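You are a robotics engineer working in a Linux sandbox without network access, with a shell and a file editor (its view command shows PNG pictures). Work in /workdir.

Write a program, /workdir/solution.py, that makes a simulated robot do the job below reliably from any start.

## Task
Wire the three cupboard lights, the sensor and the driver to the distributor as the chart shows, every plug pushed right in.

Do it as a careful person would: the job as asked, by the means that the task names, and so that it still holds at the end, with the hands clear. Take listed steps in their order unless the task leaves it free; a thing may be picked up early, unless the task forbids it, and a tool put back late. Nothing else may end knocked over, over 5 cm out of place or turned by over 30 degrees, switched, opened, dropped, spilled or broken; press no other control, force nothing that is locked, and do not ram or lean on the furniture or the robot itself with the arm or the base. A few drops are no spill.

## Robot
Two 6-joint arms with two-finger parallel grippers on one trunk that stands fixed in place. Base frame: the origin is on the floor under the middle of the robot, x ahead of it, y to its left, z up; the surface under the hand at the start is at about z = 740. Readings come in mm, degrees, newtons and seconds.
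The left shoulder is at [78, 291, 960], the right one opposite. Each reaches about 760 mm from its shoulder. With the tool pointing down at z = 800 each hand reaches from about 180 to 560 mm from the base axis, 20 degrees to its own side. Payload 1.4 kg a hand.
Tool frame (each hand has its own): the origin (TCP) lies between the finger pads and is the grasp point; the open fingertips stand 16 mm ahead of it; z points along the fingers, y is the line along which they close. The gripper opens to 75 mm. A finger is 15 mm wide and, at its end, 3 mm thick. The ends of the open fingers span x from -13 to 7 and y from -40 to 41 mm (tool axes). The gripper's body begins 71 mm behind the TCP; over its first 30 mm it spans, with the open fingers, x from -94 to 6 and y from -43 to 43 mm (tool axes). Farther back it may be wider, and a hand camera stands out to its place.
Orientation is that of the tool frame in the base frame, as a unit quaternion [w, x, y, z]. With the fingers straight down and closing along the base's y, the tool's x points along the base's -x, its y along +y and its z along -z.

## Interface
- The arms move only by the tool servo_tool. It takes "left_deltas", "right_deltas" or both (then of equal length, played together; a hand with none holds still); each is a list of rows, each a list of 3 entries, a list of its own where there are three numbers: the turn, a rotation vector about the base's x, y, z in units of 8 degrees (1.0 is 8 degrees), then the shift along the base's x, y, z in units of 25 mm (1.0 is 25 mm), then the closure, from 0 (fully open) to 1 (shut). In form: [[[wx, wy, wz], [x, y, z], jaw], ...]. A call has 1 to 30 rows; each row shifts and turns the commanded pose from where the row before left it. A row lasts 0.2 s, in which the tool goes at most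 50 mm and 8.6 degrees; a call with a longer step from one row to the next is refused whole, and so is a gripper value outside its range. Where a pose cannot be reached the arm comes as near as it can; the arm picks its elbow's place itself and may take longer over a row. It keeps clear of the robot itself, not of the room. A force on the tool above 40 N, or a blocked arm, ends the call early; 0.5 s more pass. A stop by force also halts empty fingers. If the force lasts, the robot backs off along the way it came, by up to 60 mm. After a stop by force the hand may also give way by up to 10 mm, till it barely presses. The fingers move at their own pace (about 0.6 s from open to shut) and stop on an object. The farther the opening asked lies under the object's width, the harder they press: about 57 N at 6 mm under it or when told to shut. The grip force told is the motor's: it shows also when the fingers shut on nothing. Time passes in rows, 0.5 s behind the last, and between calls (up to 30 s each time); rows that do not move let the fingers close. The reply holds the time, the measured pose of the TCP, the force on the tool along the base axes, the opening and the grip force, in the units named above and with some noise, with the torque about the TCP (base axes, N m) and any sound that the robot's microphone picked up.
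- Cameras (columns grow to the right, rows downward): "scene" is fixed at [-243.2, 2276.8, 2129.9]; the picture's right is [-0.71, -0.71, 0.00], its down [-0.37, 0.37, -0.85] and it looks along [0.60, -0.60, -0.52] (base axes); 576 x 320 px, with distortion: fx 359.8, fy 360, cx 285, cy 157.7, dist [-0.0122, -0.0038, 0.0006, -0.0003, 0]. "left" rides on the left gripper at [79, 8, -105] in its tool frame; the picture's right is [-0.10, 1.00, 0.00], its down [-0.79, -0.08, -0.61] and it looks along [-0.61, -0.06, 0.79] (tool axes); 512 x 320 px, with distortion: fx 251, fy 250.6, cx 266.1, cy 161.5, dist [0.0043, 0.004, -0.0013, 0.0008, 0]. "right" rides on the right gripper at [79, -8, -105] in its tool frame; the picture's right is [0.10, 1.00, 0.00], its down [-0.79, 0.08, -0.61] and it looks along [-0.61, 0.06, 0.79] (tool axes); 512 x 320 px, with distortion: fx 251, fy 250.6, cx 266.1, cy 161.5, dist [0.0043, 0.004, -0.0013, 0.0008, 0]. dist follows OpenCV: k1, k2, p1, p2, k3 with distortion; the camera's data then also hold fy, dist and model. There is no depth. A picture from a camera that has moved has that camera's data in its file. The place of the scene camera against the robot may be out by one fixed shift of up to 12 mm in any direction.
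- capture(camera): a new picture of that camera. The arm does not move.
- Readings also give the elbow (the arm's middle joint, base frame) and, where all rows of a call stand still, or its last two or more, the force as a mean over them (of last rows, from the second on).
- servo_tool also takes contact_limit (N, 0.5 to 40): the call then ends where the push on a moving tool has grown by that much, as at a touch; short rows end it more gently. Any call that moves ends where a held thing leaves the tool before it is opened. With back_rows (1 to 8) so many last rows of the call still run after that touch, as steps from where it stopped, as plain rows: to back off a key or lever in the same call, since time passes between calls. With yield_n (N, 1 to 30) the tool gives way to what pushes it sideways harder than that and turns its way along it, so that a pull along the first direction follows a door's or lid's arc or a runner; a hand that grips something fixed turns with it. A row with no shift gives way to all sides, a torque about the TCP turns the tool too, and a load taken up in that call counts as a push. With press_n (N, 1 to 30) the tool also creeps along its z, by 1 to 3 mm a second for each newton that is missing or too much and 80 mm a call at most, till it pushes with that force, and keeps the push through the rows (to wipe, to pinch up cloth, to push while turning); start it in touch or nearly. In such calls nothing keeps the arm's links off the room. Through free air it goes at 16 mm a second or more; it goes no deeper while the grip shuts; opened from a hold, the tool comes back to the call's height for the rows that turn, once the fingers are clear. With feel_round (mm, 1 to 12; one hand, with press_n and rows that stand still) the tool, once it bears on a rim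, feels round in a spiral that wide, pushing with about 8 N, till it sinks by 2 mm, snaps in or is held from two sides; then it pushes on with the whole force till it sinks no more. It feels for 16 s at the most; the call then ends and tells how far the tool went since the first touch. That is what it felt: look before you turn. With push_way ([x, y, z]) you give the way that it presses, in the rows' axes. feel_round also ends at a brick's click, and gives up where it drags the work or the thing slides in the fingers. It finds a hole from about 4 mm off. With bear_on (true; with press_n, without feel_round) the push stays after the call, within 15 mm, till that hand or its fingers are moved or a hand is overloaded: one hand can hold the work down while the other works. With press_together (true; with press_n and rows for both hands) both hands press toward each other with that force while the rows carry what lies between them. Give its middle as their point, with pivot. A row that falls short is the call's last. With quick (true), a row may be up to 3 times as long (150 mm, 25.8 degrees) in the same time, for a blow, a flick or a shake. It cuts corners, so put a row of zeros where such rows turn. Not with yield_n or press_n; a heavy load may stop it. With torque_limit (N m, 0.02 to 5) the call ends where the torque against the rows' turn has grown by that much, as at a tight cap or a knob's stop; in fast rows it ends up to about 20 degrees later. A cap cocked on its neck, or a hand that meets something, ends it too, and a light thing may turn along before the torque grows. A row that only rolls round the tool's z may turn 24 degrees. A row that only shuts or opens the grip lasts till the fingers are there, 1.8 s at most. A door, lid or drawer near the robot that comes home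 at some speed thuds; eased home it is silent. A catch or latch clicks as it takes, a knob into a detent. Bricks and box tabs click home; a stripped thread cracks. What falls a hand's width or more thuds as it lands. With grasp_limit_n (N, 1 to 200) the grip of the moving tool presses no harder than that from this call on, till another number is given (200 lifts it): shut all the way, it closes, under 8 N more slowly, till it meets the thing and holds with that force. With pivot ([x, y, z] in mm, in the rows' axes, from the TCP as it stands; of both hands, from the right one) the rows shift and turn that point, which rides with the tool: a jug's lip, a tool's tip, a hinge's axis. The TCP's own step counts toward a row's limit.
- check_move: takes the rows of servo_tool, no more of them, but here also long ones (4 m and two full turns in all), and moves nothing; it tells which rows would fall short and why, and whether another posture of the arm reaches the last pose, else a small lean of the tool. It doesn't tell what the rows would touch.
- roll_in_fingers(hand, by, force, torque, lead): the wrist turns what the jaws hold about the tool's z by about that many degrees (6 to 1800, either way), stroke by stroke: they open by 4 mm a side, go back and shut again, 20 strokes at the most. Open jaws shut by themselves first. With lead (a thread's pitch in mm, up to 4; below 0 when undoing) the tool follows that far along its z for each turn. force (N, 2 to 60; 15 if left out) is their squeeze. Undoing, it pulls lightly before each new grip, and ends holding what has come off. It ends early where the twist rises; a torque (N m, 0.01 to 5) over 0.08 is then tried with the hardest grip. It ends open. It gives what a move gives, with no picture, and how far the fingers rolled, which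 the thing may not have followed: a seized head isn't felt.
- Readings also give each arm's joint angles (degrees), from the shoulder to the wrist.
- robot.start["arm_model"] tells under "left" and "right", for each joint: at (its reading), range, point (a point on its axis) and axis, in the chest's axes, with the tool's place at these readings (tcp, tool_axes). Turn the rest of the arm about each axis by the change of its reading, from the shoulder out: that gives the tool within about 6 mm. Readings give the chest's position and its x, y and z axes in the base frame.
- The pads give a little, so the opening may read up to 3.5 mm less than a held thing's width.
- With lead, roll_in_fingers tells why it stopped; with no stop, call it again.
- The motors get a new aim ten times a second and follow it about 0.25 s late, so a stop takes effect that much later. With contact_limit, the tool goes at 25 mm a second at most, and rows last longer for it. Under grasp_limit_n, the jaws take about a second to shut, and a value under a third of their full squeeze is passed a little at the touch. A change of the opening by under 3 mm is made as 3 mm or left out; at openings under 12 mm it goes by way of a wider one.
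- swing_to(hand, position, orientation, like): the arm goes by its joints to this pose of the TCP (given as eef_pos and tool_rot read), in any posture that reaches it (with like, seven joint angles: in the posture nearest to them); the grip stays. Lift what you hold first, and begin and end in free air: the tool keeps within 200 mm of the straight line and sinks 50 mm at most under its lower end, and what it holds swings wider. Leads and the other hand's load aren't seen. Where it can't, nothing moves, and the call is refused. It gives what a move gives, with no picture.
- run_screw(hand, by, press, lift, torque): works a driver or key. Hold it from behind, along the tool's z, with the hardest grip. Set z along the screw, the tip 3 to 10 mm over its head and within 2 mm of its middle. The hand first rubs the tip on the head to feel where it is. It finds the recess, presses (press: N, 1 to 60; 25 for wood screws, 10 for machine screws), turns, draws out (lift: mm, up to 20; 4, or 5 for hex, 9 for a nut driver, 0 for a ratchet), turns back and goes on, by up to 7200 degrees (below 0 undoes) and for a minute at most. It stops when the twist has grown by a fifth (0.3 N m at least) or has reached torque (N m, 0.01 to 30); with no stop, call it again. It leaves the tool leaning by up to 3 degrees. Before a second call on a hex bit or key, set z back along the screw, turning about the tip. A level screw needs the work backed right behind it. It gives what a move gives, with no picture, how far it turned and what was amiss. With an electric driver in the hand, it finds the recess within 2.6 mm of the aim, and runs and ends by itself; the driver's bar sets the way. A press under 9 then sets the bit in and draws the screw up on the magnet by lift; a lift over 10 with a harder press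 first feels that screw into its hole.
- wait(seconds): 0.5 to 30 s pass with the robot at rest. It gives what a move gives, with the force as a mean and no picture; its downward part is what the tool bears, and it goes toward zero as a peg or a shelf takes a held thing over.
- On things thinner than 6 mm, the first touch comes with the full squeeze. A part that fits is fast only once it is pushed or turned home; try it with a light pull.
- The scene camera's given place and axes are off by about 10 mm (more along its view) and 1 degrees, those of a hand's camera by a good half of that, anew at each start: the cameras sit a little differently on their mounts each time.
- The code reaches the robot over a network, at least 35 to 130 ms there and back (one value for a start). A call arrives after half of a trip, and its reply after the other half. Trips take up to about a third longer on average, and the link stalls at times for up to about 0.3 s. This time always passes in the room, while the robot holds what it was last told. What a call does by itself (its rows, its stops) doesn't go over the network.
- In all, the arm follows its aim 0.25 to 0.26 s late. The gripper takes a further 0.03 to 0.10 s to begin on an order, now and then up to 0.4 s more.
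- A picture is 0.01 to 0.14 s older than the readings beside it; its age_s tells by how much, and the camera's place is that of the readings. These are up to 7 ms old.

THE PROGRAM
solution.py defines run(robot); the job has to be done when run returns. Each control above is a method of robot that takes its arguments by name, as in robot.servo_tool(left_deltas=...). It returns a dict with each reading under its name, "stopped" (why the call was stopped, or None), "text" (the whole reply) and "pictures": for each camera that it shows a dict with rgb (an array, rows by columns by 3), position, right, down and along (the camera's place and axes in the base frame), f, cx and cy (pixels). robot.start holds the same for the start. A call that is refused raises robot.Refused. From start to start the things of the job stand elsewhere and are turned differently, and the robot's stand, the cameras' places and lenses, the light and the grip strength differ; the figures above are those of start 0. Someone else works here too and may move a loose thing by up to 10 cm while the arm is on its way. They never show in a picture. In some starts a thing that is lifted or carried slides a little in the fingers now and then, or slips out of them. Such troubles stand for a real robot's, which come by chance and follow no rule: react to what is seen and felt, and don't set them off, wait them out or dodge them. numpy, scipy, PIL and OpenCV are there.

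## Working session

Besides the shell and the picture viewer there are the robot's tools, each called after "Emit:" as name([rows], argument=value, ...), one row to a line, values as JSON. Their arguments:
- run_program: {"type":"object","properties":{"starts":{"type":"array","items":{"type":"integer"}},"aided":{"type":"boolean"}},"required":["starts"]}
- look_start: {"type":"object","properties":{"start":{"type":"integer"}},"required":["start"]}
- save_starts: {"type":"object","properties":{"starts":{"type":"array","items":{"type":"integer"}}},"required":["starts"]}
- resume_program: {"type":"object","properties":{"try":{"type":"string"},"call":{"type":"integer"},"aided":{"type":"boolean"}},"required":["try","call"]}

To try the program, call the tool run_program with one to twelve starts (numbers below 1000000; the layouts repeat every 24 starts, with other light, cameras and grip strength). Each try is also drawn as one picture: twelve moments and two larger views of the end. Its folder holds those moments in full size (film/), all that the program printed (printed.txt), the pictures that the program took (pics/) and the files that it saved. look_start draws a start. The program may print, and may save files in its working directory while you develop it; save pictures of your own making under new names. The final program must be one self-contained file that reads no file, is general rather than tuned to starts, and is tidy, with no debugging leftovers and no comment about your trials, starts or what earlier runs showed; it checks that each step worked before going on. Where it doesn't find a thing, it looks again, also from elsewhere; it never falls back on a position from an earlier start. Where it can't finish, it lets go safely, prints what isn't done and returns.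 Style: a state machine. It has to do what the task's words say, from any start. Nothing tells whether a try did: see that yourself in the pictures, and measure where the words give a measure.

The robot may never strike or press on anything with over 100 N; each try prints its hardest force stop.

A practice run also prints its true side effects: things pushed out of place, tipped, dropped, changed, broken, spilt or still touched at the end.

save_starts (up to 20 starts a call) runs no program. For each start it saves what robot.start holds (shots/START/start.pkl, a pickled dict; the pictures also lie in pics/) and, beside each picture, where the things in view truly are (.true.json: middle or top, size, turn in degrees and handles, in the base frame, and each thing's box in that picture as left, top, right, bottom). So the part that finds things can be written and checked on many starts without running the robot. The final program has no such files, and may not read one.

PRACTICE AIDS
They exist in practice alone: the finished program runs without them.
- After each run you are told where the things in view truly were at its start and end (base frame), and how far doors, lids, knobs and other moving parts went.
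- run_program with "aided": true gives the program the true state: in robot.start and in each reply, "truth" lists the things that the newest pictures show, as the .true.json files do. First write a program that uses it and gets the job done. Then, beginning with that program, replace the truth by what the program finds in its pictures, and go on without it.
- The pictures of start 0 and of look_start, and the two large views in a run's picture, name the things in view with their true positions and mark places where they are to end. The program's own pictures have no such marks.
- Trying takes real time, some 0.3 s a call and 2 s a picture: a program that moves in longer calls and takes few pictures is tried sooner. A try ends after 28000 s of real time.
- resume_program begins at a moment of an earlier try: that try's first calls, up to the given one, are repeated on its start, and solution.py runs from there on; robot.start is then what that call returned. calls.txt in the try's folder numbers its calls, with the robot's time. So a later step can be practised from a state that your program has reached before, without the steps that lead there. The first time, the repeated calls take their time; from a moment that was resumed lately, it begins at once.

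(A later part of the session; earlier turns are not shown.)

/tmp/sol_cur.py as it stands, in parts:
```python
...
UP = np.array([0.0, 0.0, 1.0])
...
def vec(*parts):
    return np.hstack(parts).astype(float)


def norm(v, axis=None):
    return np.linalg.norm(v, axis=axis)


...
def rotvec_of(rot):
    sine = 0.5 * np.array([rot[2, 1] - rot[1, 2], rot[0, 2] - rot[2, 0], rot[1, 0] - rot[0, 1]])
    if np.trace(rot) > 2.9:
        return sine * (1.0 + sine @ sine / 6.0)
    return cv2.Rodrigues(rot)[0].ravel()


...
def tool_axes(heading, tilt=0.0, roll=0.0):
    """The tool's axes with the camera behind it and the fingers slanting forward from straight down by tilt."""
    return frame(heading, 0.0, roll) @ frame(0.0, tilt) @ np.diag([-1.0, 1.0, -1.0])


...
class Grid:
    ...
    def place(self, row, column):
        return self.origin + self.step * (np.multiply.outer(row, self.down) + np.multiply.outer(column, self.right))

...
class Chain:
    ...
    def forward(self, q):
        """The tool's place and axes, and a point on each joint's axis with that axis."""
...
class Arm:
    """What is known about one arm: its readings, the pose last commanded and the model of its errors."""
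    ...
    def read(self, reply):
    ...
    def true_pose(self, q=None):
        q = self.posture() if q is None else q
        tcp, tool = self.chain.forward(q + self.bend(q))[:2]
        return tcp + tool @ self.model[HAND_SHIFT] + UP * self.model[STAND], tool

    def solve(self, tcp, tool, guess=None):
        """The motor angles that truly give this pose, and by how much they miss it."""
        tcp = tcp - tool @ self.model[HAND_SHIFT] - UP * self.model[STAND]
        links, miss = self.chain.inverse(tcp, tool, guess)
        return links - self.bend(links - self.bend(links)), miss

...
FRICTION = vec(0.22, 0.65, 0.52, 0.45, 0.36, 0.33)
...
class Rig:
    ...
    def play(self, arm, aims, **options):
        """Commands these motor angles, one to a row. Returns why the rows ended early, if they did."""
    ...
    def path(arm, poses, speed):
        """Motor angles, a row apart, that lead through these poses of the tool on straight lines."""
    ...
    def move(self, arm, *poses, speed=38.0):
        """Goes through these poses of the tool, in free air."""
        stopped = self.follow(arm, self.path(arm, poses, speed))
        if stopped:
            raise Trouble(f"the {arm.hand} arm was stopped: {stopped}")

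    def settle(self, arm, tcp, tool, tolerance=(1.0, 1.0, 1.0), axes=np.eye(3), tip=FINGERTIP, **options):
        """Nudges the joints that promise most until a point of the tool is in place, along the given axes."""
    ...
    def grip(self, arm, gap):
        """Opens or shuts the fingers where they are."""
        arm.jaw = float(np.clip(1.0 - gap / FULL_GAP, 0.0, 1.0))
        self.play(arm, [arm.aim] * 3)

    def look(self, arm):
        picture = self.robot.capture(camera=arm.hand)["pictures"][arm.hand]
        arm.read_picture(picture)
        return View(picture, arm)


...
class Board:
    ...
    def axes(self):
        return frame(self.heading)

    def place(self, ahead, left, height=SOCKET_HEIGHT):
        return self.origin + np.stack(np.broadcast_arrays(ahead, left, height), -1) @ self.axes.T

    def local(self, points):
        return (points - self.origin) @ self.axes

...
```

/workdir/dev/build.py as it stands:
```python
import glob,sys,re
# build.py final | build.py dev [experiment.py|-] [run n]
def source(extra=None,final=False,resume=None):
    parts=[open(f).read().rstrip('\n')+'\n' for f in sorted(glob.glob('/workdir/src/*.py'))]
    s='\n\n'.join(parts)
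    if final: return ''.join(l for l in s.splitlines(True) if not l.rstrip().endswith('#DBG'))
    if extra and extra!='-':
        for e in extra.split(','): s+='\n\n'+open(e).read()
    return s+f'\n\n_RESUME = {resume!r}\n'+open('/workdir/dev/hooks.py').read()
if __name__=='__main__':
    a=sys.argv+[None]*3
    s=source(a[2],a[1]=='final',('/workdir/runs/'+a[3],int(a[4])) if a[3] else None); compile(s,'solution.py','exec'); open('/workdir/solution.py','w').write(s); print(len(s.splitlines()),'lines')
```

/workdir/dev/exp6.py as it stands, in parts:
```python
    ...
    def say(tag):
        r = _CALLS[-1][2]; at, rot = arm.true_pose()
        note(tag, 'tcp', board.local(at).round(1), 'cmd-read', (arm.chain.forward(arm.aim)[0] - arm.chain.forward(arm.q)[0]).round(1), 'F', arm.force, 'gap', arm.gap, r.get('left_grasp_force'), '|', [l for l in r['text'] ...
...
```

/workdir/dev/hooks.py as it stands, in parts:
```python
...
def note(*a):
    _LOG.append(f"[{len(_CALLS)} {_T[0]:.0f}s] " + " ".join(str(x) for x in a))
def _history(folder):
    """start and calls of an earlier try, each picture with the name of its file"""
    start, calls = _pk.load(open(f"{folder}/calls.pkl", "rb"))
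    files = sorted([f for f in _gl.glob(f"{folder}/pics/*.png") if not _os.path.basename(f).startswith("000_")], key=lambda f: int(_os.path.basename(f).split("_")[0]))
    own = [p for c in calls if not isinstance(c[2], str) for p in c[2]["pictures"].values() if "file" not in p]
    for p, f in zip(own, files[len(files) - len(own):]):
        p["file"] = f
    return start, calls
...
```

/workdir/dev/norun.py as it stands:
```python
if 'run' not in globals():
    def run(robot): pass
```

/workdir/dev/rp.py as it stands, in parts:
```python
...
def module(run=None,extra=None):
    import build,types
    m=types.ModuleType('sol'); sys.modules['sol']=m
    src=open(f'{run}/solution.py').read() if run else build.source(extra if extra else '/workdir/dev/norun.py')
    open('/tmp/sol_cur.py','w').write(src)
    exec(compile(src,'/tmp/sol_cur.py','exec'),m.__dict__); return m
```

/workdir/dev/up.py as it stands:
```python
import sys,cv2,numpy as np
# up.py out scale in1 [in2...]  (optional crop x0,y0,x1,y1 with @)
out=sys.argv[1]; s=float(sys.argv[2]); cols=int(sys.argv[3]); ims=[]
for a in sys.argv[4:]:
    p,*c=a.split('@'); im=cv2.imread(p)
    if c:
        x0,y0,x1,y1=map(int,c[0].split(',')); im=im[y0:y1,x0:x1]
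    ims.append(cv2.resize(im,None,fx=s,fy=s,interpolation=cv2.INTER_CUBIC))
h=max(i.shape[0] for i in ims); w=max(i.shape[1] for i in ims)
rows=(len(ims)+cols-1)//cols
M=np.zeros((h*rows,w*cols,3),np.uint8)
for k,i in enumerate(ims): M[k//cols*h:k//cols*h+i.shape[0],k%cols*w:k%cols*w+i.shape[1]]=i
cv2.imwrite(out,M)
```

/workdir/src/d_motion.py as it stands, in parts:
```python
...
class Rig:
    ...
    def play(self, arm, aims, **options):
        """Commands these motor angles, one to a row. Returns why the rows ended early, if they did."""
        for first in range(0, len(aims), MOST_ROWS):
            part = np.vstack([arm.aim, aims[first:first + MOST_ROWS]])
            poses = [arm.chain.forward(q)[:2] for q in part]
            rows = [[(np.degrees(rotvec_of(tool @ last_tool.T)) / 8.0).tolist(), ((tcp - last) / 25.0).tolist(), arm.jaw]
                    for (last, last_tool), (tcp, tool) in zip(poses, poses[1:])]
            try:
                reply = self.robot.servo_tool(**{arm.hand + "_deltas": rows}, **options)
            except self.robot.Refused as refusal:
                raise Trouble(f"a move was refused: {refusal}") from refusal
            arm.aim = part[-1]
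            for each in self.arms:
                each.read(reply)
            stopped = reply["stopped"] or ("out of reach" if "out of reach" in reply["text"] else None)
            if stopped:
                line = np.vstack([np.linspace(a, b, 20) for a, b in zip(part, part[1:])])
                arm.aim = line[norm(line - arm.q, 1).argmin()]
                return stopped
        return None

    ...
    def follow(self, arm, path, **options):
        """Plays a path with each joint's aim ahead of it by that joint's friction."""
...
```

View /workdir/view/a.png

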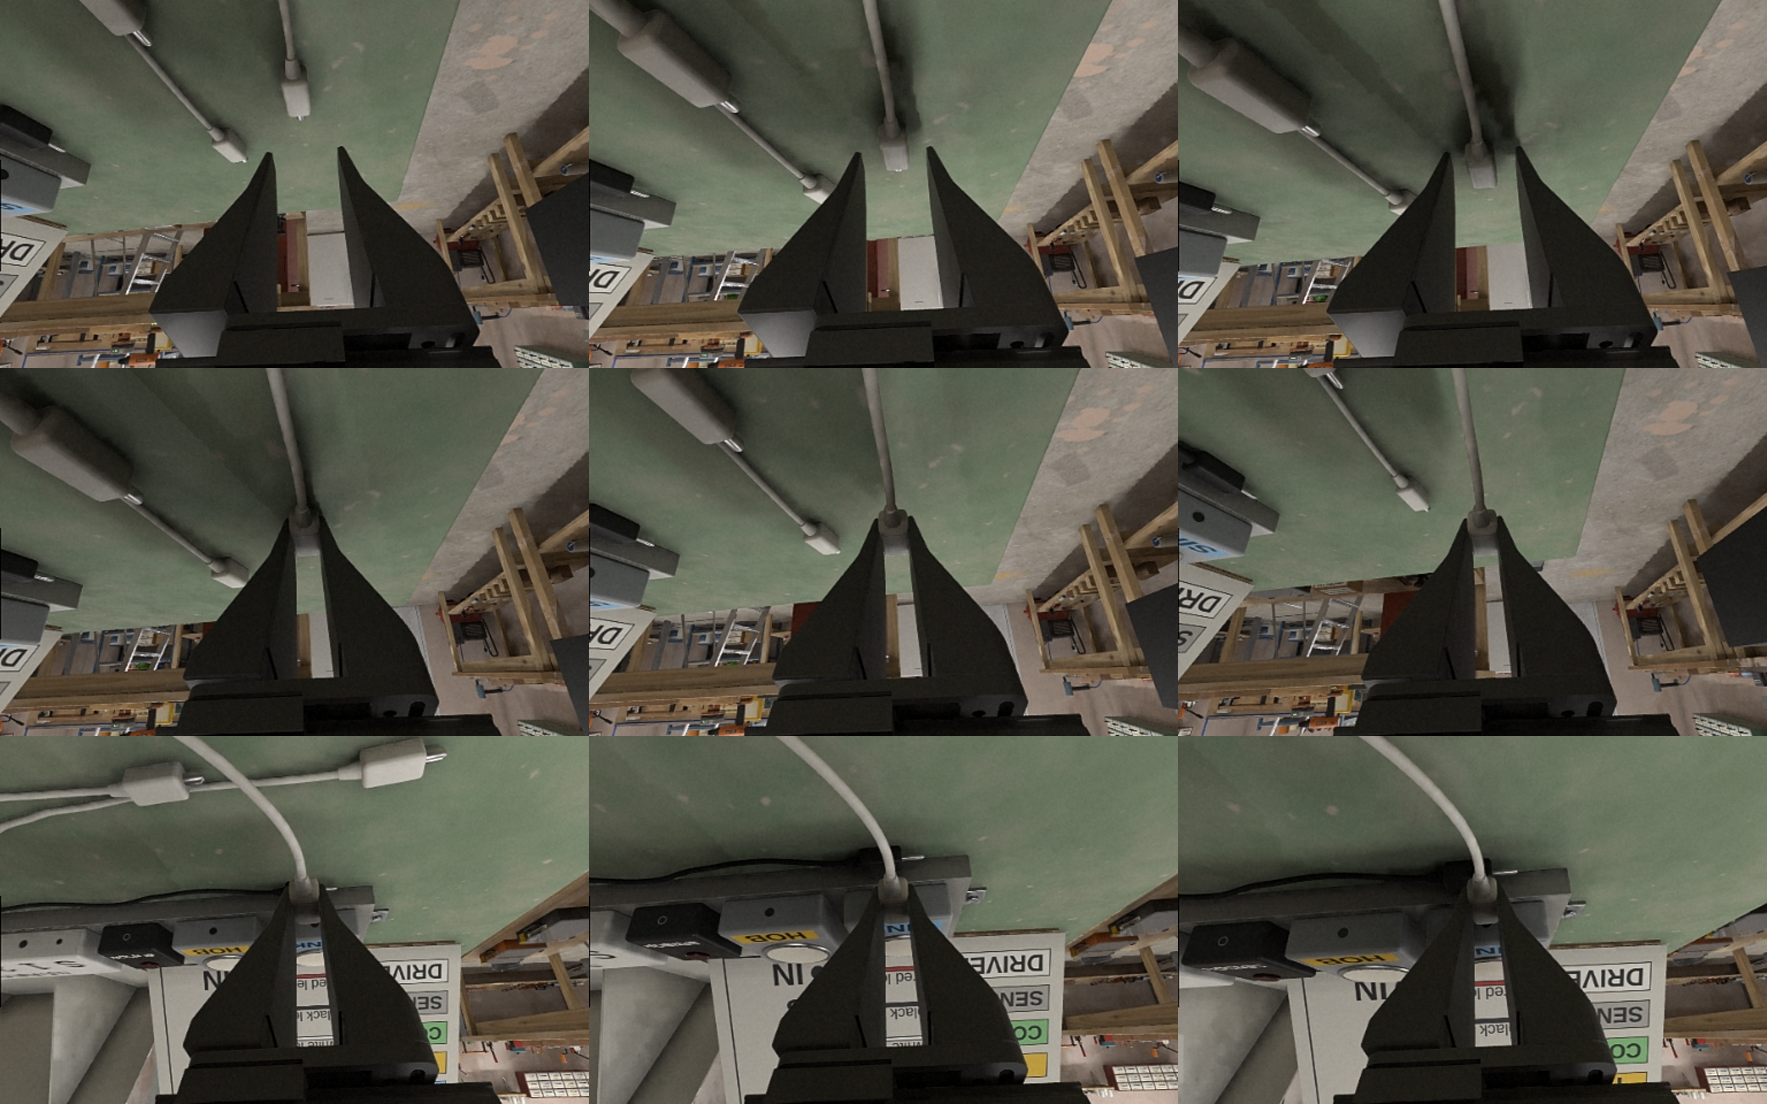

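```bash
cd /workdir && cat >> dev/exp6.py <<'E'
    still = [[[0, 0, 0], [0, 0, 0], 1.0]]
    def raw(tag, n=3, **k):
        r = rig.robot.servo_tool(left_deltas=still * n, **k); arm.read(r); say(tag)
        at, rot = arm.true_pose(); note('     plug', board.local(at + rot @ (hold * [1, 0, 1])).round(1), 'rot', np.degrees(rotvec_of(rot @ tool.T)).round(1), 'q', arm.q)
    way = board.axes[:, 0].tolist()
    raw('still')
    raw('feel', press_n=15, push_way=way, feel_round=4); rig.look(arm)
    raw('still')
    raw('press30', 8, press_n=30, push_way=way); rig.look(arm)
    raw('still')
    raw('press1', 8, press_n=1, push_way=way)
    raw('still')
    raw('yield', 8, yield_n=1)
    raw('still')
    still[0][2] = 1 - 20 / 75
    raw('open'); rig.look(arm)
    arm.aim = arm.q.copy(); arm.jaw = still[0][2]
    at, rot = arm.true_pose()
    rig.move(arm, (at + 25 * UP - 10 * board.axes[:, 0], rot), speed=10); say('up'); rig.look(arm)
    rig.move(arm, (at + 70 * UP - 20 * board.axes[:, 0], rot), speed=20); rig.look(arm)
    rig.move(arm, (board.place(-10, 297, 840), tool_axes(board.heading, 0)), speed=20); rig.look(arm)
    rig.move(arm, (board.place(-40, 250, 840), tool_axes(board.heading + 70, 0)), speed=20); rig.look(arm)
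    rig.move(arm, (board.place(-100, 150, 1000), tool_axes(board.heading, 10)), speed=30); rig.look(arm)
E
python3 dev/build.py dev dev/exp5.py,dev/exp6.py 009_start0 118
```

```text
1119 lines
```

Emit:
resume_program(try="009_start0", call=118)

```text
start 0: the program ran to its end; ended at 225 s after 23 calls; force stops 0; side effects: none; picture: runs/010_start0/film.png
truly, at the start (base frame, mm): white lead middle [280.0, 91.0, 742.0]; white plug middle [305.0, 326.0, 746.0], turned -90.0 degrees; white plug middle [257.0, -144.0, 746.0], turned 74.0 degrees; white lead middle [370.0, 23.0, 742.0]; white plug middle [360.0, 259.0, 746.0], turned -43.0 degrees; white plug middle [378.0, -213.0, 746.0], turned 49.0 degrees; white lead middle [387.0, 132.0, 742.0]; white plug middle [361.0, 367.0, 746.0], turned -106.0 degrees; white plug middle [412.0, -103.0, 746.0], turned 77.0 degrees; black lead middle [470.0, 166.0, 743.0]; black plug middle [469.0, 319.0, 746.0], turned -112.0 degrees; black plug middle [469.0, 12.0, 746.0], turned 101.0 degrees; red lead middle [401.0, -192.0, 747.0]; red plug middle [294.0, -222.0, 746.0], turned -170.0 degrees
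truly, at the end (base frame, mm): white lead middle [324.0, 168.0, 748.0]; white plug middle [462.0, 325.0, 769.0], turned -19.0 degrees; white lead middle [370.0, 23.0, 742.0]; white plug middle [378.0, -213.0, 746.0], turned 49.0 degrees; white lead middle [387.0, 132.0, 742.0]; white plug middle [412.0, -103.0, 746.0], turned 77.0 degrees; black lead middle [470.0, 166.0, 743.0]; black plug middle [469.0, 319.0, 746.0], turned -112.0 degrees; black plug middle [469.0, 12.0, 746.0], turned 101.0 degrees; red lead middle [401.0, -192.0, 747.0]; red plug middle [294.0, -222.0, 746.0], turned -170.0 degrees; blue rag middle [38.0, -629.0, 843.0], its own corners [[142.0, -509.0, 843.0], [-75.0, -523.0, 844.0], [-63.0, -742.0, 843.0], [155.0, -729.0, 844.0]], 100% lying open; wiring chart middle [725.0, 297.0, 872.0], turned -95.0 degrees
```

```bash
cd /workdir && R=runs/010_start0; awk -F'[][ ]' '$2>118' $R/log.txt | cut -c1-420;  python3 dev/up.py view/a.png 1.15 3 $(ls $R/pics/*_left.png | tail -9)
```

```text
[119 189s] still tcp [-40.2 298.4 784.1] cmd-read [-2.1 -1.1 -1.7] F [-1.  -0.4  0. ] gap 12.0 57.2 | []
[119 189s]      plug [-29.2 298.3 770.7] rot [-0.2 -0.2 -0.1] q [ -4.21  23.78 128.6   -5.1   88.01  -4.97]
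[120 200s]   stopped: stopped in row 3 (left hand): it sank and bears again, or is held from two sides; the commanded pose is now th
[120 200s] feel tcp [-26.9 295.8 788.9] cmd-read [-15.3   0.   -5. ] F [ 0.7  0.  -2.7] gap 12.0 57.0 | ['the left tool went since the first touch: [3.4, -0.2, 4.7]', 'stopped in row 3 (left hand): it sank and bears again, or is held from two sides; the commanded pose is now the measured one']
[120 200s]      plug [-19.1 295.8 773.4] rot [ 0.5 12.5 -0.4] q [ -3.25  31.66 109.79  18.51  89.62  -4.8 ]
[122 201s] still tcp [-26.8 295.7 788.8] cmd-read [-15.5   0.   -4.9] F [ 0.5 -0.3  0.4] gap 12.0 56.4 | []
[122 201s]      plug [-18.9 295.7 773.3] rot [ 0.4 12.5 -0.4] q [ -3.3   31.67 109.82  18.41  89.5   -4.8 ]
[123 204s] press30 tcp [-22.3 295.2 791.6] cmd-read [-19.3   0.7  -6.3] F [-12.2   0.1   7.1] gap 12.0 56.9 | []
[123 204s]      plug [-17.  295.  775.1] rot [ 0.1 21.3 -0.5] q [-3.13 38.49 96.67 33.66 89.63 -4.7 ]
[125 205s] still tcp [-22.3 295.2 791.6] cmd-read [-19.3   0.7  -6.3] F [-11.4   0.5   6.9] gap 12.0 56.4 | []
[125 205s]      plug [-17.  295.  775.1] rot [ 0.1 21.3 -0.5] q [-3.13 38.49 96.67 33.66 89.63 -4.7 ]
[126 207s] press1 tcp [-22.3 295.2 791.9] cmd-read [-19.3   0.7  -6.6] F [-5.4 -0.1  7.8] gap 12.0 56.9 | []
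[126 207s]      plug [-16.9 295.1 775.4] rot [ 0.2 21.3 -0.5] q [-3.11 38.44 96.68 33.66 89.7  -4.69]
[127 208s] still tcp [-22.3 295.2 791.9] cmd-read [-19.3   0.7  -6.6] F [-5.8  0.9  8.1] gap 12.0 57.0 | []
[127 208s]      plug [-16.9 295.1 775.4] rot [ 0.2 21.3 -0.5] q [-3.11 38.44 96.68 33.66 89.7  -4.69]
[128 211s] yield tcp [-22.3 295.2 791.9] cmd-read [-19.2   0.7  -6.6] F [-5.5  0.8  7.6] gap 12.0 57.5 | []
[128 211s]      plug [-17.  295.1 775.4] rot [ 0.2 21.3 -0.5] q [-3.11 38.44 96.69 33.66 89.7  -4.69]
[129 212s] still tcp [-22.3 295.2 791.9] cmd-read [-19.2   0.7  -6.6] F [-5.1  0.3  7.8] gap 12.0 57.0 | []
[129 212s]      plug [-17.  295.1 775.4] rot [ 0.2 21.3 -0.5] q [-3.11 38.44 96.69 33.66 89.7  -4.69]
[130 213s] open tcp [-13.8 296.3 791.1] cmd-read [-28.   -0.5  -6.4] F [-4.4  0.   7.2] gap 20.0 0.0 | []
[130 213s]      plug [ -7.8 296.3 774.8] rot [ 0.6 19.1 -0.2] q [-3.07 38.4  96.9  31.29 90.07 -4.51]
[132 215s] up tcp [ -3.4 297.3 804.8] cmd-read [-3.6  1.4  2. ] F [ 2.4  0.3 -1.5] gap 20.0 0.0 | []
[141 225s] cpu 16.53164977
```

View /workdir/view/a.png

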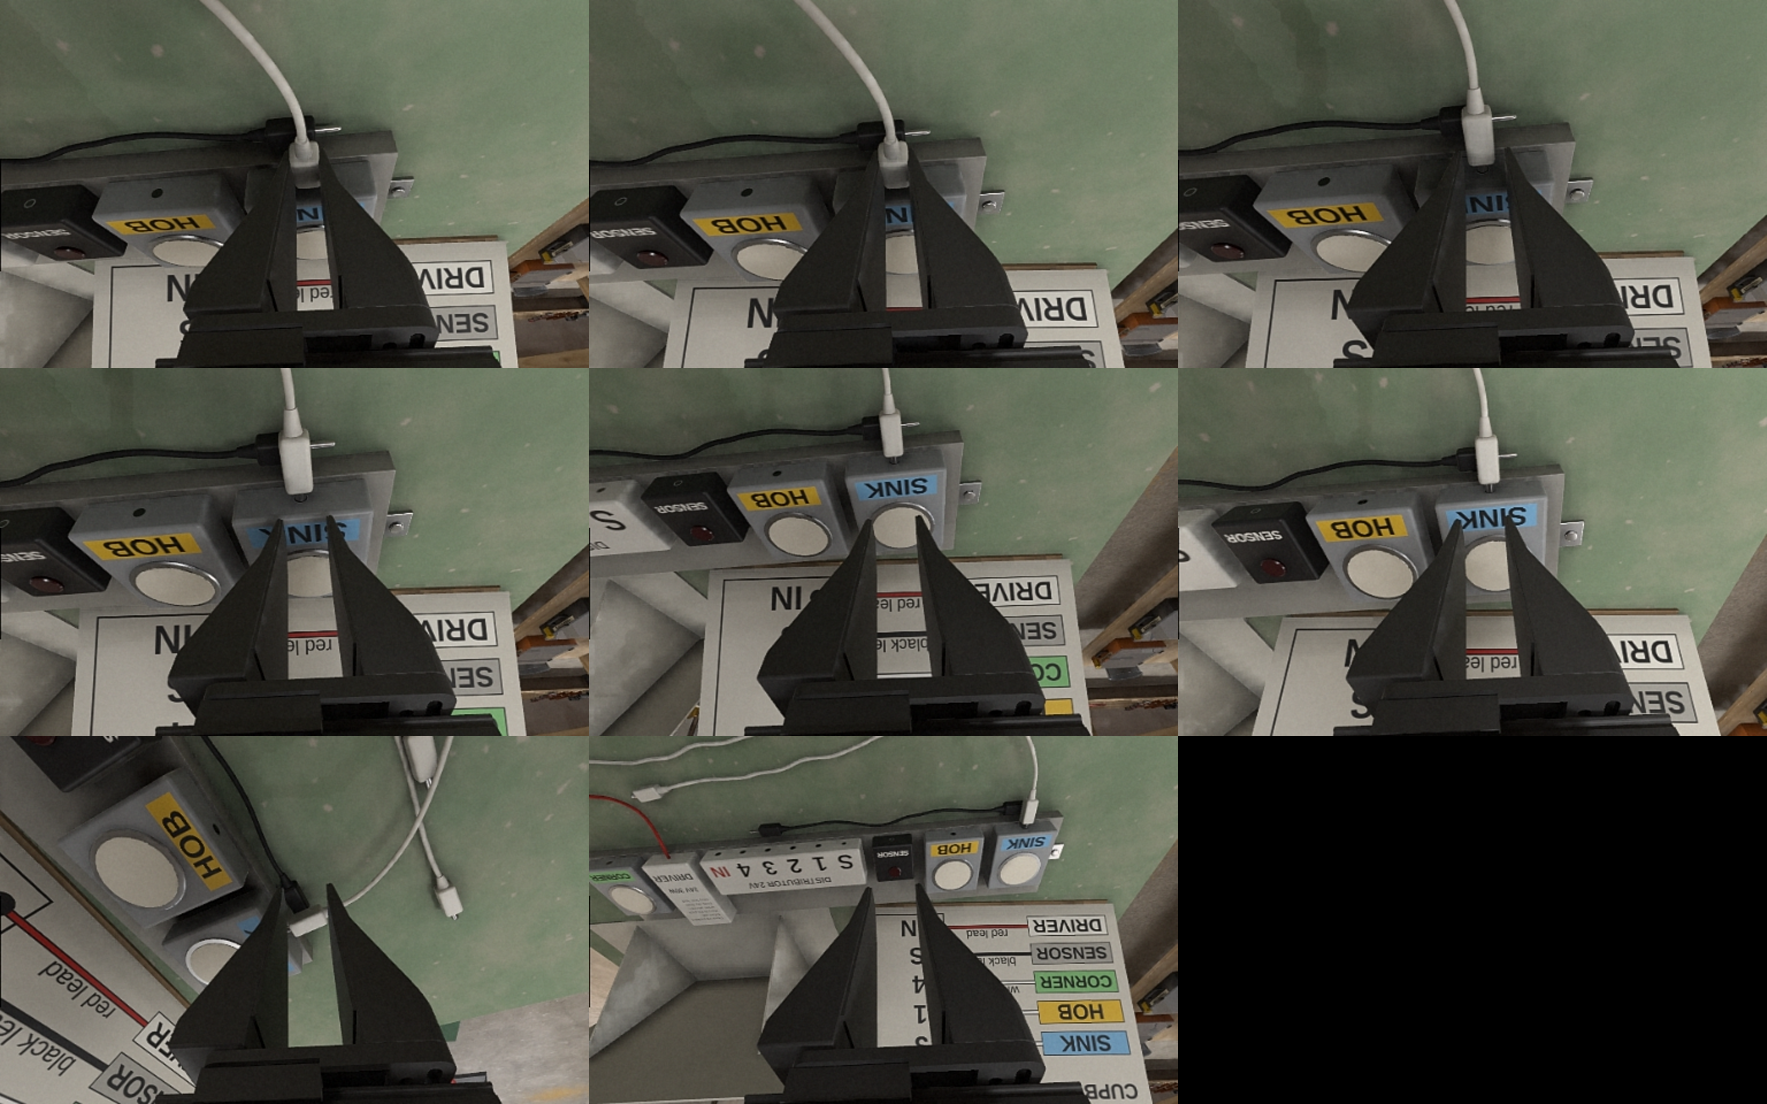

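```bash
cd /workdir && python3 - <<'E'
s=open('dev/exp6.py').read()
i=s.index("    still = [[[0, 0, 0]")
open('dev/exp6a.py','w').write(s[:i])
E
cp dev/exp6a.py dev/exp6.py; cat >> dev/exp6.py <<'E'
    hold = hold * [1, 0, 1]
    def state(tag):
        r = _CALLS[-1][2]; at, rot = arm.true_pose(); tcp, _, points, axes = arm.chain.forward(arm.q)
        F, M = vec(r['left_ft_force']), vec(r['left_ft_torque'])
        tau = np.cross(axes, (tcp - points) / 1000) @ F + axes @ M
        note(tag, 'plug', board.local(at + rot @ hold).round(1), 'rot', np.degrees(rotvec_of(rot @ tool.T)).round(1), 'F', F, 'lag', (arm.aim - arm.q), 'tau', -tau, [l for l in r['text'].splitlines() if not l.startswith(('left', 'right', 'chest', 't:'))])
    rig.settle(arm, board.place(-26, 296.3, 771) - tool @ hold, tool, (2, .5, .5), board.axes); state('front')
    K = vec(80, 80, 80, 15, 15, 15)
    def push(depth, force):
        q = arm.solve(board.place(depth, 296.3, 771) - tool @ hold, tool, arm.q)[0]
        tcp, _, points, axes = arm.chain.forward(q)
        tau = np.cross(axes, (tcp + tool @ hold - points) / 1000) @ board.axes[:, 0]
        aim = q + np.degrees(force * tau / K) + FRICTION * np.sign(tau) * (abs(tau) > 0.03) * (force > 0)
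        rig.play(arm, list(np.linspace(arm.aim, aim, 4)[1:]) + [aim] * 2); state(f'push {depth} {force}')
    for d, f in ((-22, 1), (-20, 4), (-19, 8), (-18, 12), (-16, 16), (-14, 20), (-13, 25), (-13, 30)):
        push(d, f)
        if f in (12, 30): rig.look(arm)
    push(-13, 15); push(-13, 0); rig.look(arm)
    rig.grip(arm, 20); state('open'); rig.look(arm)
    at, rot = arm.true_pose()
    rig.move(arm, (at + 25 * UP - 10 * board.axes[:, 0], rot), speed=10); say('up'); rig.look(arm)
    rig.move(arm, (board.place(40, 297, 850), tool_axes(board.heading, -15)), speed=20); rig.look(arm)
    rig.move(arm, (board.place(-100, 150, 1000), tool_axes(board.heading, 10)), speed=30)
E
python3 dev/build.py dev dev/exp5.py,dev/exp6.py 009_start0 118
cat > dev/lg.sh <<'E'
#!/bin/bash
# lg.sh run from_call [width]
awk -F'[][ ]' -v n=$2 '!/^\[/ || $2>=n' /workdir/runs/$1/log.txt | grep -v '   settle' | cut -c1-${3:-260}
E
chmod +x dev/lg.sh
```

```text
1119 lines
```

Emit:
resume_program(try="009_start0", call=118)

```text
start 0: the program ran to its end; ended at 213 s after 20 calls; force stops 0; side effects: light white lead is still touched; picture: runs/011_start0/film.png
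truly, at the start (base frame, mm): white lead middle [280.0, 91.0, 742.0]; white plug middle [305.0, 326.0, 746.0], turned -90.0 degrees; white plug middle [257.0, -144.0, 746.0], turned 74.0 degrees; white lead middle [370.0, 23.0, 742.0]; white plug middle [360.0, 259.0, 746.0], turned -43.0 degrees; white plug middle [378.0, -213.0, 746.0], turned 49.0 degrees; white lead middle [387.0, 132.0, 742.0]; white plug middle [361.0, 367.0, 746.0], turned -106.0 degrees; white plug middle [412.0, -103.0, 746.0], turned 77.0 degrees; black lead middle [470.0, 166.0, 743.0]; black plug middle [469.0, 319.0, 746.0], turned -112.0 degrees; black plug middle [469.0, 12.0, 746.0], turned 101.0 degrees; red lead middle [401.0, -192.0, 747.0]; red plug middle [294.0, -222.0, 746.0], turned -170.0 degrees
truly, at the end (base frame, mm): white lead middle [353.0, 198.0, 745.0]; white plug middle [455.0, 315.0, 758.0], turned -1.0 degrees; white lead middle [368.0, 23.0, 742.0]; white plug middle [378.0, -213.0, 746.0], turned 42.0 degrees; white lead middle [386.0, 132.0, 742.0]; white plug middle [361.0, 367.0, 746.0], turned 79.0 degrees; white plug middle [412.0, -103.0, 746.0], turned -85.0 degrees; black lead middle [470.0, 166.0, 743.0]; black plug middle [469.0, 319.0, 746.0], turned 23.0 degrees; red lead middle [401.0, -192.0, 747.0]; red plug middle [294.0, -222.0, 746.0], turned -170.0 degrees; wiring chart middle [725.0, 297.0, 872.0], turned -95.0 degrees; blue rag middle [38.0, -629.0, 843.0], its own corners [[142.0, -509.0, 843.0], [-75.0, -523.0, 844.0], [-63.0, -742.0, 843.0], [155.0, -729.0, 844.0]], 100% lying open
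^^^
  File "solution.py", line 1059, in run
    rig.move(arm, (at + 25 * UP - 10 * board.axes[:, 0], rot), speed=10); say('up'); rig.look(arm)
    ~~~~~~~~^^^^^^^^^^^^^^^^^^^^^^^^^^^^^^^^^^^^^^^^^^^^^^^^^^^^^^^^^^^^
  File "solution.py", line 623, in move
    stopped = self.follow(arm, self.path(arm, poses, speed))
  File "solution.py", line 615, in follow
    stopped = self.play(arm, aims, **options)
  File "solution.py", line 579, in play
    raise Trouble(f"a move was refused: {refusal}") from refusal
<run_path>.Trouble: a move was refused: row 1 steps farther than a row can; nothing moved
```

```bash
cd /workdir && R=$(ls runs | tail -1); dev/lg.sh $R 119 330;  python3 dev/up.py view/a.png 1.15 3 $(ls runs/$R/pics/*_left.png | tail -9)
```

```text
[122 194s] front plug [-27.6 296.5 771.2] rot [-0.7 -0.5 -0.6] F [-4.3 -0.7  0.6] lag [ 0.07  0.16 -0.05 -0.45 -0.18 -0.01] tau [-0.12 -0.44 -1.55 -0.83  0.03 -0.06] []
[123 195s] push -22 1 plug [-23.1 296.7 775.7] rot [-0.3 -0.1 -0.2] F [-5.4  0.7  0.6] lag [ 0.18  0.17 -0.92 -2.24  0.4   0.27] tau [ 0.37 -0.62 -1.97 -1.09 -0.13  0.05] []
[124 197s] push -20 4 plug [-22.5 296.9 776.2] rot [-0.3  0.2 -0. ] F [-7.8  0.8  0.2] lag [ 0.23  0.01 -1.87 -5.38  0.15  0.11] tau [ 0.49 -1.21 -3.1  -1.72 -0.19  0.03] []
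[125 198s] push -19 8 plug [-21.9 296.5 776.4] rot [-0.2  0.3  0.1] F [-10.8  -0.1   1.2] lag [ 0.19 -0.41 -3.04 -9.23 -0.21 -0.05] tau [ 0.23 -1.38 -4.11 -2.36 -0.05 -0.05] []
[126 200s] push -18 12 plug [-20.8 296.6 777.5] rot [-0.2  0.4  0.1] F [-12.8   0.1  -1.3] lag [  0.26  -0.79  -4.1  -13.25  -0.41  -0.04] tau [ 0.31 -2.64 -5.58 -3.04 -0.11  0.01] []
[128 202s]   stopped: stopped in row 5 (left hand): the arm was blocked; the commanded pose is now the measured one
[128 202s] push -16 16 plug [-31.8 296.5 774.1] rot [-0.2  3.5  0.2] F [-0.6  0.6 -0.5] lag [  0.27  -1.    -3.42 -16.88  -0.59  -0.06] tau [ 0.21 -0.36 -0.44 -0.25 -0.1   0.05] ['stops so far: 1', 'stopped in row 5 (left hand): the arm was blocked; the commanded pose is now the measured one']
[129 204s] push -14 20 plug [ 15.  297.6 815.3] rot [ 0.3 -7.5 -0. ] F [ 0.9  0.4 -1.1] lag [  0.24   1.81  -5.11 -17.77  -0.9   -0.05] tau [ 0.15 -0.41 -0.08 -0.02 -0.07  0.02] ['stops so far: 1']
[130 206s] push -13 25 plug [ 37.9 298.  845.5] rot [  0.4 -14.3  -0.2] F [-0.8  0.2 -0.7] lag [  0.32   3.99  -6.67 -18.14  -0.84  -0.03] tau [ 0.12 -0.42 -0.56 -0.3  -0.05  0.  ] ['stops so far: 1']
[131 207s] push -13 30 plug [ 56.8 296.8 878.6] rot [  0.6 -20.8  -0.5] F [-1.9  0.8 -2.1] lag [  0.21   6.17  -7.84 -19.28  -0.98  -0.09] tau [ 0.42 -1.1  -1.42 -0.72 -0.16  0.04] ['stops so far: 1']
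[133 209s] push -13 15 plug [  8.1 296.2 805.1] rot [-0.2 -5.1 -0.2] F [ 0.1 -0.1  0.4] lag [  0.21   1.38  -3.62 -14.46  -0.22  -0.03] tau [-0.01  0.23  0.22  0.12  0.02 -0.04] ['stops so far: 1']
[134 211s] push -13 0 plug [-10.9 294.9 779.3] rot [-0.3  1.  -0.2] F [-6.1 -1.4 26.4] lag [-0.06  0.53  2.22 -3.84  0.21 -0.03] tau [-0.45  9.36  4.87  1.14  0.15  0.02] ['stops so far: 1']
[136 212s] open plug [-45.1 293.4 742. ] rot [-0.6  8.7 -0.1] F [ 1.  -1.  11.7] lag [-0.03 -3.93  0.73 -5.55  0.11 -0.03] tau [-0.39  4.37  3.03  0.95  0.08  0.01] ['stops so far: 1']
[138 212s] Traceback (most recent call last):
  File "solution.py", line 577, in play
    reply = self.robot.servo_tool(**{arm.hand + "_deltas": rows}, **options)
  File "solution.py", line 1101, in f
    r = getattr(s._r, n)(**k)
           ~~~~~~~~~~~~^^
Refused: row 1 steps farther than a row can; nothing moved

The above exception was the direct cause of the following exception:

Traceback (most recent call last):
  File "solution.py", line 1115, in run
    _run(rec)
    ~~~~^^^^^
  File "solution.py", line 1059, in run
    rig.move(arm, (at + 25 * UP - 10 * board.axes[:, 0], rot), speed=10); say('up'); rig.look(arm)
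    ~~~~~~~~^^^^^^^^^^^^^^^^^^^^^^^^^^^^^^^^^^^^^^^^^^^^^^^^^^^^^^^^^^^^
  File "solution.py", line 623, in move
    stopped = self.follow(arm, self.path(arm, poses, speed))
  File "solution.py", line 615, in follow
    stopped = self.play(arm, aims, **options)
  File "solution.py", line 579, in play
    raise Trouble(f"a move was refused: {refusal}") from refusal
<run_path>.Trouble: a move was refused: row 1 steps farther than a row can; nothing moved

[138 212s] cpu 17.822999582
```

View /workdir/view/a.png

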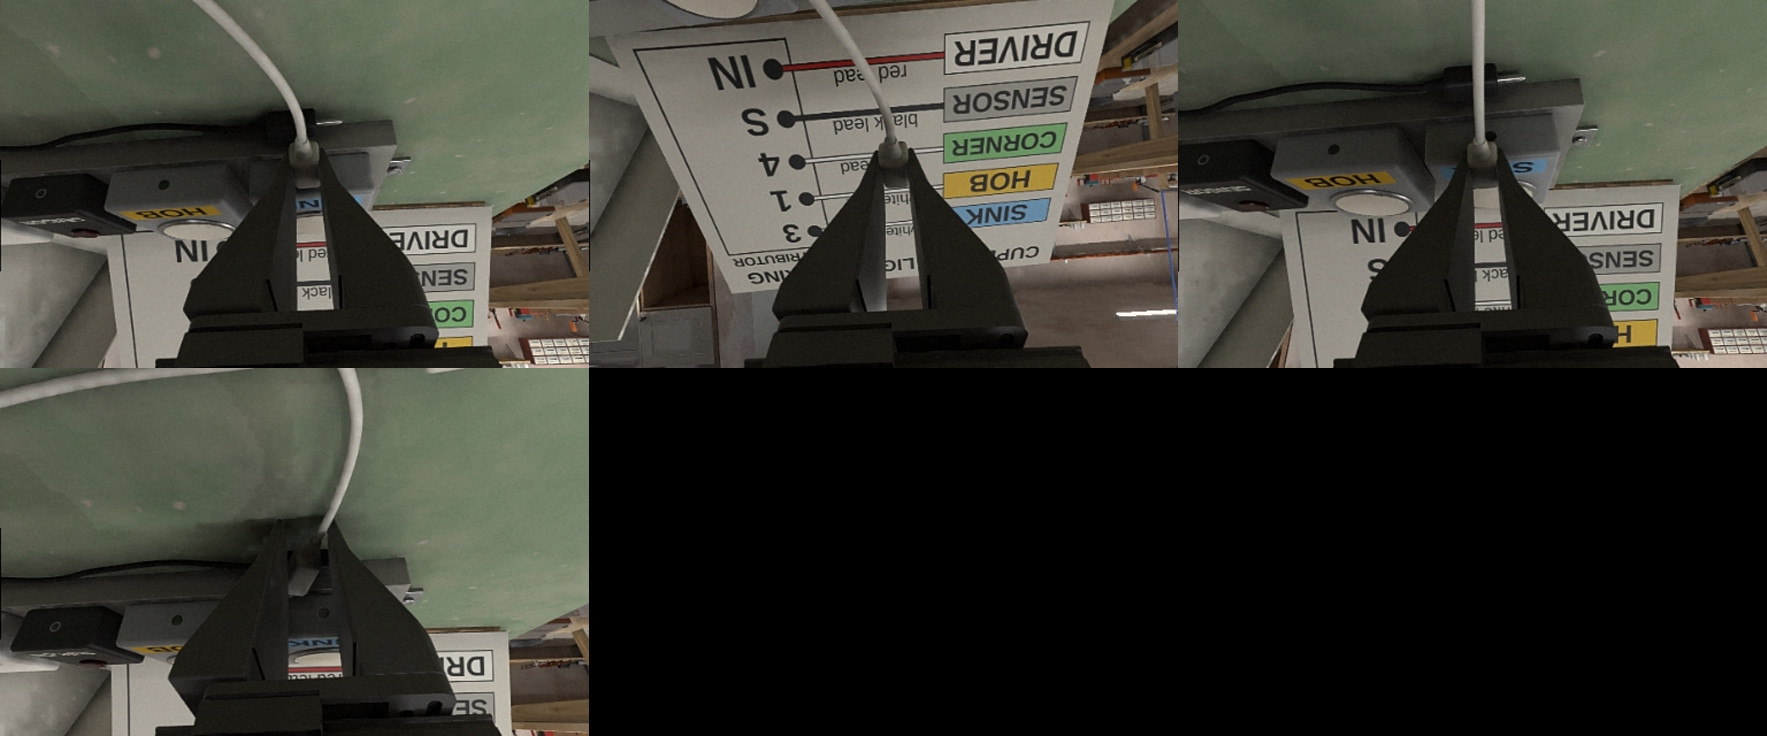

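```bash
cd /workdir
cat > dev/an2.py <<'E'
import sys; sys.path.insert(0,'/workdir/dev')
from rp import *
m=module(); st,C=m._history('/workdir/runs/'+sys.argv[1]); arm=m.Arm(st,'left')
for i,(n,k,r) in enumerate(C[int(sys.argv[2]):],int(sys.argv[2])+1):
    if n!='servo_tool' or isinstance(r,str): continue
    arm.read(r); tcp,tool,points,axes=arm.chain.forward(arm.q); F,M=np.array(r['left_ft_force']),np.array(r['left_ft_torque'])
    tau=-(np.cross(axes,(tcp-points)/1000)@F+axes@M)
    print(i,r['t'],{a:b for a,b in k.items() if 'deltas' not in a and a!='push_way'},tcp.round(1),'F',F,'M',M,'tau',tau,'lever',np.cross(axes,(tcp+16*tool[:,2]-points))[:,0].round())
E
python3 dev/an2.py 010_start0 117 | head -12; sed -n 119,124p runs/010_start0/calls.txt
```

```text
119 189.1 {} [445.4 326.2 786.5] F [-1.  -0.4  0. ] M [-0.01 -0.03  0.02] tau [-0.11 -0.15 -0.4  -0.2   0.05 -0.04] lever [  26. -187. -428. -239.  -12.   -1.]
120 200.0 {'press_n': 15, 'feel_round': 4} [458.6 325.1 789.7] F [ 0.7  0.  -2.7] M [0.13 0.05 0.02] tau [ 0.   -0.95 -0.42  0.01 -0.12  0.02] lever [  25. -185. -409. -255.  -11.   -1.]
122 201.4 {} [458.8 325.1 789.6] F [ 0.5 -0.3  0.4] M [-0.03 -0.03 -0.01] tau [-0.14  0.26  0.32  0.16  0.09 -0.01] lever [  25. -185. -410. -255.  -11.   -1.]
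123 203.6 {'press_n': 30} [462.6 324.5 791. ] F [-12.2   0.1   7.1] M [-0.05 -0.26 -0.05] tau [ 0.29  0.92 -2.76 -2.69 -0.08  0.03] lever [  24. -184. -391. -260.  -10.   -1.]
125 205.0 {} [462.6 324.5 791. ] F [-11.4   0.5   6.9] M [-0.05 -0.24 -0.05] tau [ 0.43  0.96 -2.52 -2.51 -0.14  0.05] lever [  24. -184. -391. -260.  -10.   -1.]
126 207.3 {'press_n': 1} [462.6 324.5 791.3] F [-5.4 -0.1  7.8] M [-0.05 -0.09 -0.01] tau [ 0.08  2.17 -0.23 -1.2   0.   -0.01] lever [  25. -184. -391. -260.  -10.   -1.]
127 208.5 {} [462.6 324.5 791.3] F [-5.8  0.9  8.1] M [-0.06 -0.12  0.  ] tau [ 0.5   2.25 -0.27 -1.26 -0.16  0.02] lever [  25. -184. -391. -260.  -10.   -1.]
128 210.8 {'yield_n': 1} [462.5 324.5 791.3] F [-5.5  0.8  7.6] M [-0.04 -0.12 -0.05] tau [ 0.41  2.11 -0.26 -1.19 -0.15  0.07] lever [  25. -184. -391. -260.  -10.   -1.]
129 212.0 {} [462.5 324.5 791.3] F [-5.1  0.3  7.8] M [-0.06 -0.14 -0.04] tau [ 0.21  2.27 -0.06 -1.08 -0.04  0.04] lever [  25. -184. -391. -260.  -10.   -1.]
130 213.4 {} [471.3 325.6 791.1] F [-4.4  0.   7.2] M [0.07 0.04 0.04] tau [ 0.15  2.04 -0.05 -1.01 -0.15 -0.02] lever [  26. -184. -391. -259.  -11.   -1.]
132 215.2 {} [482.1 326.4 805.8] F [ 2.4  0.3 -1.5] M [0.04 0.09 0.03] tau [ 0.09 -0.32  0.43  0.45 -0.07 -0.  ] lever [  27. -169. -384. -257.  -11.   -1.]
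134 217.0 {} [462.1 326.5 866.6] F [-3.7 -0.7 -2.2] M [ 0.01 -0.07  0.04] tau [-0.14 -1.12 -1.73 -0.89  0.07 -0.07] lever [  27. -109. -343. -258.  -11.   -1.]
119 189.1 s servo_tool
120 200.0 s servo_tool
121 200.2 s capture
122 201.4 s servo_tool
123 203.6 s servo_tool
124 203.8 s capture
```

```bash
cd /workdir && python3 - <<'E'
s=open('src/d_motion.py').read()
s=s.replace("""            if stopped:
                line =""","""            if stopped and "the measured one" in stopped:
                arm.aim = arm.q.copy()
            elif stopped:
                line =""").replace("""                arm.aim = line[norm(line - arm.q, 1).argmin()]
                return stopped""","""                arm.aim = line[norm(line - arm.q, 1).argmin()]
            if stopped:
                return stopped""")
open('src/d_motion.py','w').write(s)
E
grep -h "stopped" runs/00[4-7]*/log.txt runs/00[4-7]*/printed.txt 2>/dev/null | cut -c1-250 | sort | uniq | head -5
cat >> dev/exp6a.py <<'E'
    hold = hold * [1, 0, 1]
    def state(tag):
        r = _CALLS[-1][2]; at, rot = arm.true_pose(); tcp, _, points, axes = arm.chain.forward(arm.q)
        F, M = vec(r['left_ft_force']), vec(r['left_ft_torque'])
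        note(tag, 'plug', board.local(at + rot @ hold).round(1), 'rot', np.degrees(rotvec_of(rot @ tool.T)).round(1), 'F', F, 'lag', (arm.aim - arm.q).round(1), 'off', norm(arm.chain.forward(arm.aim)[0] - tcp).round(), [l for l in r['text'].splitlines() if not l.startswith(('left', 'right', 'chest', 't:', 'stop'))])
    def pose(depth, left=296.5, height=771): return board.place(depth, left, height) - tool @ hold, tool
    K = vec(80, 80, 80, 10, 10, 10)
    def push(force, **k):
        at, rot = arm.true_pose()
        q = arm.solve(at + rot @ hold - tool @ hold, tool, arm.q)[0]
        tcp, _, points, axes = arm.chain.forward(q)
        tau = np.cross(axes, (tcp + tool @ hold - points) / 1000) @ board.axes[:, 0]
        aim = q + np.degrees(force * tau / K)
        stopped = rig.play(arm, list(np.linspace(arm.aim, aim, 4)[1:]) + [aim] * 2, **k); state(f'push {force}'); return stopped
E
cp dev/exp6a.py dev/exp6.py; cat >> dev/exp6.py <<'E'
    rig.follow(arm, rig.path(arm, [pose(-25)], 2)); state('-25')
    rig.settle(arm, *pose(-25), (2, .5, .5), board.axes); state('front')
    for d in (-21, -17, -13):
        rig.follow(arm, rig.path(arm, [pose(d)], 2)); state(d)
    rig.look(arm)
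    for f in (3, 5, 7, 9, 10, 11, 12, 13, 14, 15, 17, 20):
        if push(f): break
    rig.look(arm)
E
python3 dev/build.py dev dev/exp5.py,dev/exp6.py 009_start0 118
```

```text
['stopped', 'text', 't', 'left_eef_pos', 'left_tool_rot', 'left_ft_force', 'left_ft_torque', 'left_finger_gap', 'left_grasp_force', 'left_joint angles', 'left_elbow', 'right_eef_pos', 'right_tool_rot', 'right_ft_force', 'right_ft_torque', 'right_fing
cap wall 0.43 t None pics ['left'] stopped None
cap wall 0.44 t None pics ['left'] stopped None
cap wall 0.48 t None pics ['left'] stopped None
cap wall 0.49 t None pics ['left'] stopped None
1121 lines
```

Emit:
resume_program(try="009_start0", call=118)

```text
start 0: the program ran to its end; ended at 215 s after 17 calls; force stops 0; side effects: light white a is still touched; picture: runs/012_start0/film.png
truly, at the start (base frame, mm): white lead middle [280.0, 91.0, 742.0]; white plug middle [305.0, 326.0, 746.0], turned -90.0 degrees; white plug middle [257.0, -144.0, 746.0], turned 74.0 degrees; white lead middle [370.0, 23.0, 742.0]; white plug middle [360.0, 259.0, 746.0], turned -43.0 degrees; white plug middle [378.0, -213.0, 746.0], turned 49.0 degrees; white lead middle [387.0, 132.0, 742.0]; white plug middle [361.0, 367.0, 746.0], turned -106.0 degrees; white plug middle [412.0, -103.0, 746.0], turned 77.0 degrees; black lead middle [470.0, 166.0, 743.0]; black plug middle [469.0, 319.0, 746.0], turned -112.0 degrees; black plug middle [469.0, 12.0, 746.0], turned 101.0 degrees; red lead middle [401.0, -192.0, 747.0]; red plug middle [294.0, -222.0, 746.0], turned -170.0 degrees
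truly, at the end (base frame, mm): white lead middle [327.0, 167.0, 750.0]; white plug middle [468.0, 325.0, 771.0], turned -154.0 degrees; white lead middle [370.0, 23.0, 742.0]; white plug middle [378.0, -213.0, 746.0], turned 49.0 degrees; white plug middle [412.0, -103.0, 746.0], turned 77.0 degrees; black lead middle [470.0, 166.0, 743.0]; black plug middle [469.0, 319.0, 746.0], turned -112.0 degrees; red lead middle [401.0, -192.0, 747.0]; red plug middle [294.0, -222.0, 746.0], turned -170.0 degrees; wiring chart middle [725.0, 297.0, 872.0], turned -95.0 degrees; blue rag middle [38.0, -629.0, 843.0], its own corners [[142.0, -509.0, 843.0], [-75.0, -523.0, 844.0], [-63.0, -742.0, 843.0], [155.0, -729.0, 844.0]], 100% lying open; flow meter middle [895.0, 350.0, 786.0], turned 90.0 degrees; flow meter middle [895.0, 410.0, 786.0], turned 90.0 degrees
```

```bash
cd /workdir && R=$(ls runs | tail -1); dev/lg.sh $R 119 230
```

```text
[119 191s] -25 plug [-24.4 296.3 771.2] rot [ 0.1 -0.3  0. ] F [-2.9  0.4  0.4] lag [ 0.1  0.6 -0.6  0.8  0.2  0.2] off 2.0 []
[119 191s] front plug [-24.4 296.3 771.2] rot [ 0.1 -0.3  0. ] F [-2.9  0.4  0.4] lag [ 0.1  0.6 -0.6  0.8  0.2  0.2] off 2.0 []
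[120 192s] -21 plug [-23.1 297.3 769.7] rot [0.1 0.3 0.2] F [-3.7 -0.4  0.3] lag [-0.1  0.6 -0.7  0.4 -0.5 -0.1] off 2.0 []
[121 194s] -17 plug [-21.9 296.9 770.1] rot [0.1 1.2 0.1] F [-5.   0.5  2.2] lag [ 0.2  0.6 -0.5  0.4 -0.4 -0. ] off 4.0 []
[122 196s] -13 plug [-20.3 296.8 770.1] rot [-0.   1.2  0.2] F [-6.8 -1.4  4.6] lag [ 0.   0.6 -0.5 -0.4 -0.4  0.2] off 4.0 []
[124 198s] push 3 plug [-17.8 297.7 769.3] rot [0.1 0.2 0.1] F [-5.2 -1.1  4.7] lag [-0.1 -0.9 -0.1 -4.5 -0.4 -0.1] off 25.0 []
[125 199s] push 5 plug [-17.2 297.6 769.6] rot [-0.1  0.   0.1] F [-9.3 -0.1  3.9] lag [ 0.1 -0.7 -1.3 -7.  -0.3 -0.1] off 45.0 []
[126 201s] push 7 plug [-13.8 297.3 769.9] rot [-0.1 -0.7 -0. ] F [-11.   -0.2   1.6] lag [ 0.1 -1.1 -2.  -8.8 -0.4 -0.1] off 61.0 []
[127 203s] push 9 plug [-11.8 297.8 769.9] rot [-0.2 -0.8  0.1] F [-14.4  -0.5   2.4] lag [  0.2  -1.1  -3.1 -11.1  -0.5  -0.1] off 81.0 ['heard: snap']
[128 204s] push 10 plug [-11.3 296.9 770. ] rot [-0.2 -0.4  0. ] F [-17.2  -1.2   5.8] lag [  0.1  -1.2  -3.4 -13.   -0.6  -0.2] off 92.0 []
[129 206s] push 11 plug [-10.9 297.3 770.3] rot [-0.3 -0.2  0. ] F [-16.8  -1.2   4.1] lag [  0.3  -1.3  -3.4 -14.8  -0.5   0. ] off 101.0 []
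[130 208s] push 12 plug [-10.5 297.2 770.6] rot [-0.3 -0.2  0.1] F [-19.9  -1.1   6.5] lag [  0.2  -1.5  -3.8 -16.1  -0.6  -0.1] off 110.0 []
[131 209s] push 13 plug [-10.3 297.2 770.8] rot [-0.3 -0.2  0.2] F [-22.5   0.    5.8] lag [  0.3  -1.6  -4.  -17.6  -0.8  -0.2] off 119.0 []
[132 211s] push 14 plug [ -9.9 297.3 770.9] rot [-0.3 -0.2  0.3] F [-22.6  -0.3   5.2] lag [  0.3  -1.8  -4.3 -18.9  -0.8  -0.2] off 129.0 []
[133 212s] push 15 plug [ -9.5 297.3 770.9] rot [-0.3 -0.2  0.3] F [-24.9  -0.2   6.2] lag [  0.3  -1.9  -4.6 -20.2  -0.9  -0.2] off 138.0 []
[134 215s]   stopped: stopped in row 5 (left hand): the arm was blocked; the commanded pose is now the measured one
[134 215s] push 17 plug [-14.4 296.7 769.8] rot [-0.3  1.1  0.2] F [ 0.6  0.3 -3.7] lag [0. 0. 0. 0. 0. 0.] off 0.0 []
[135 215s] cpu 17.521853973
```

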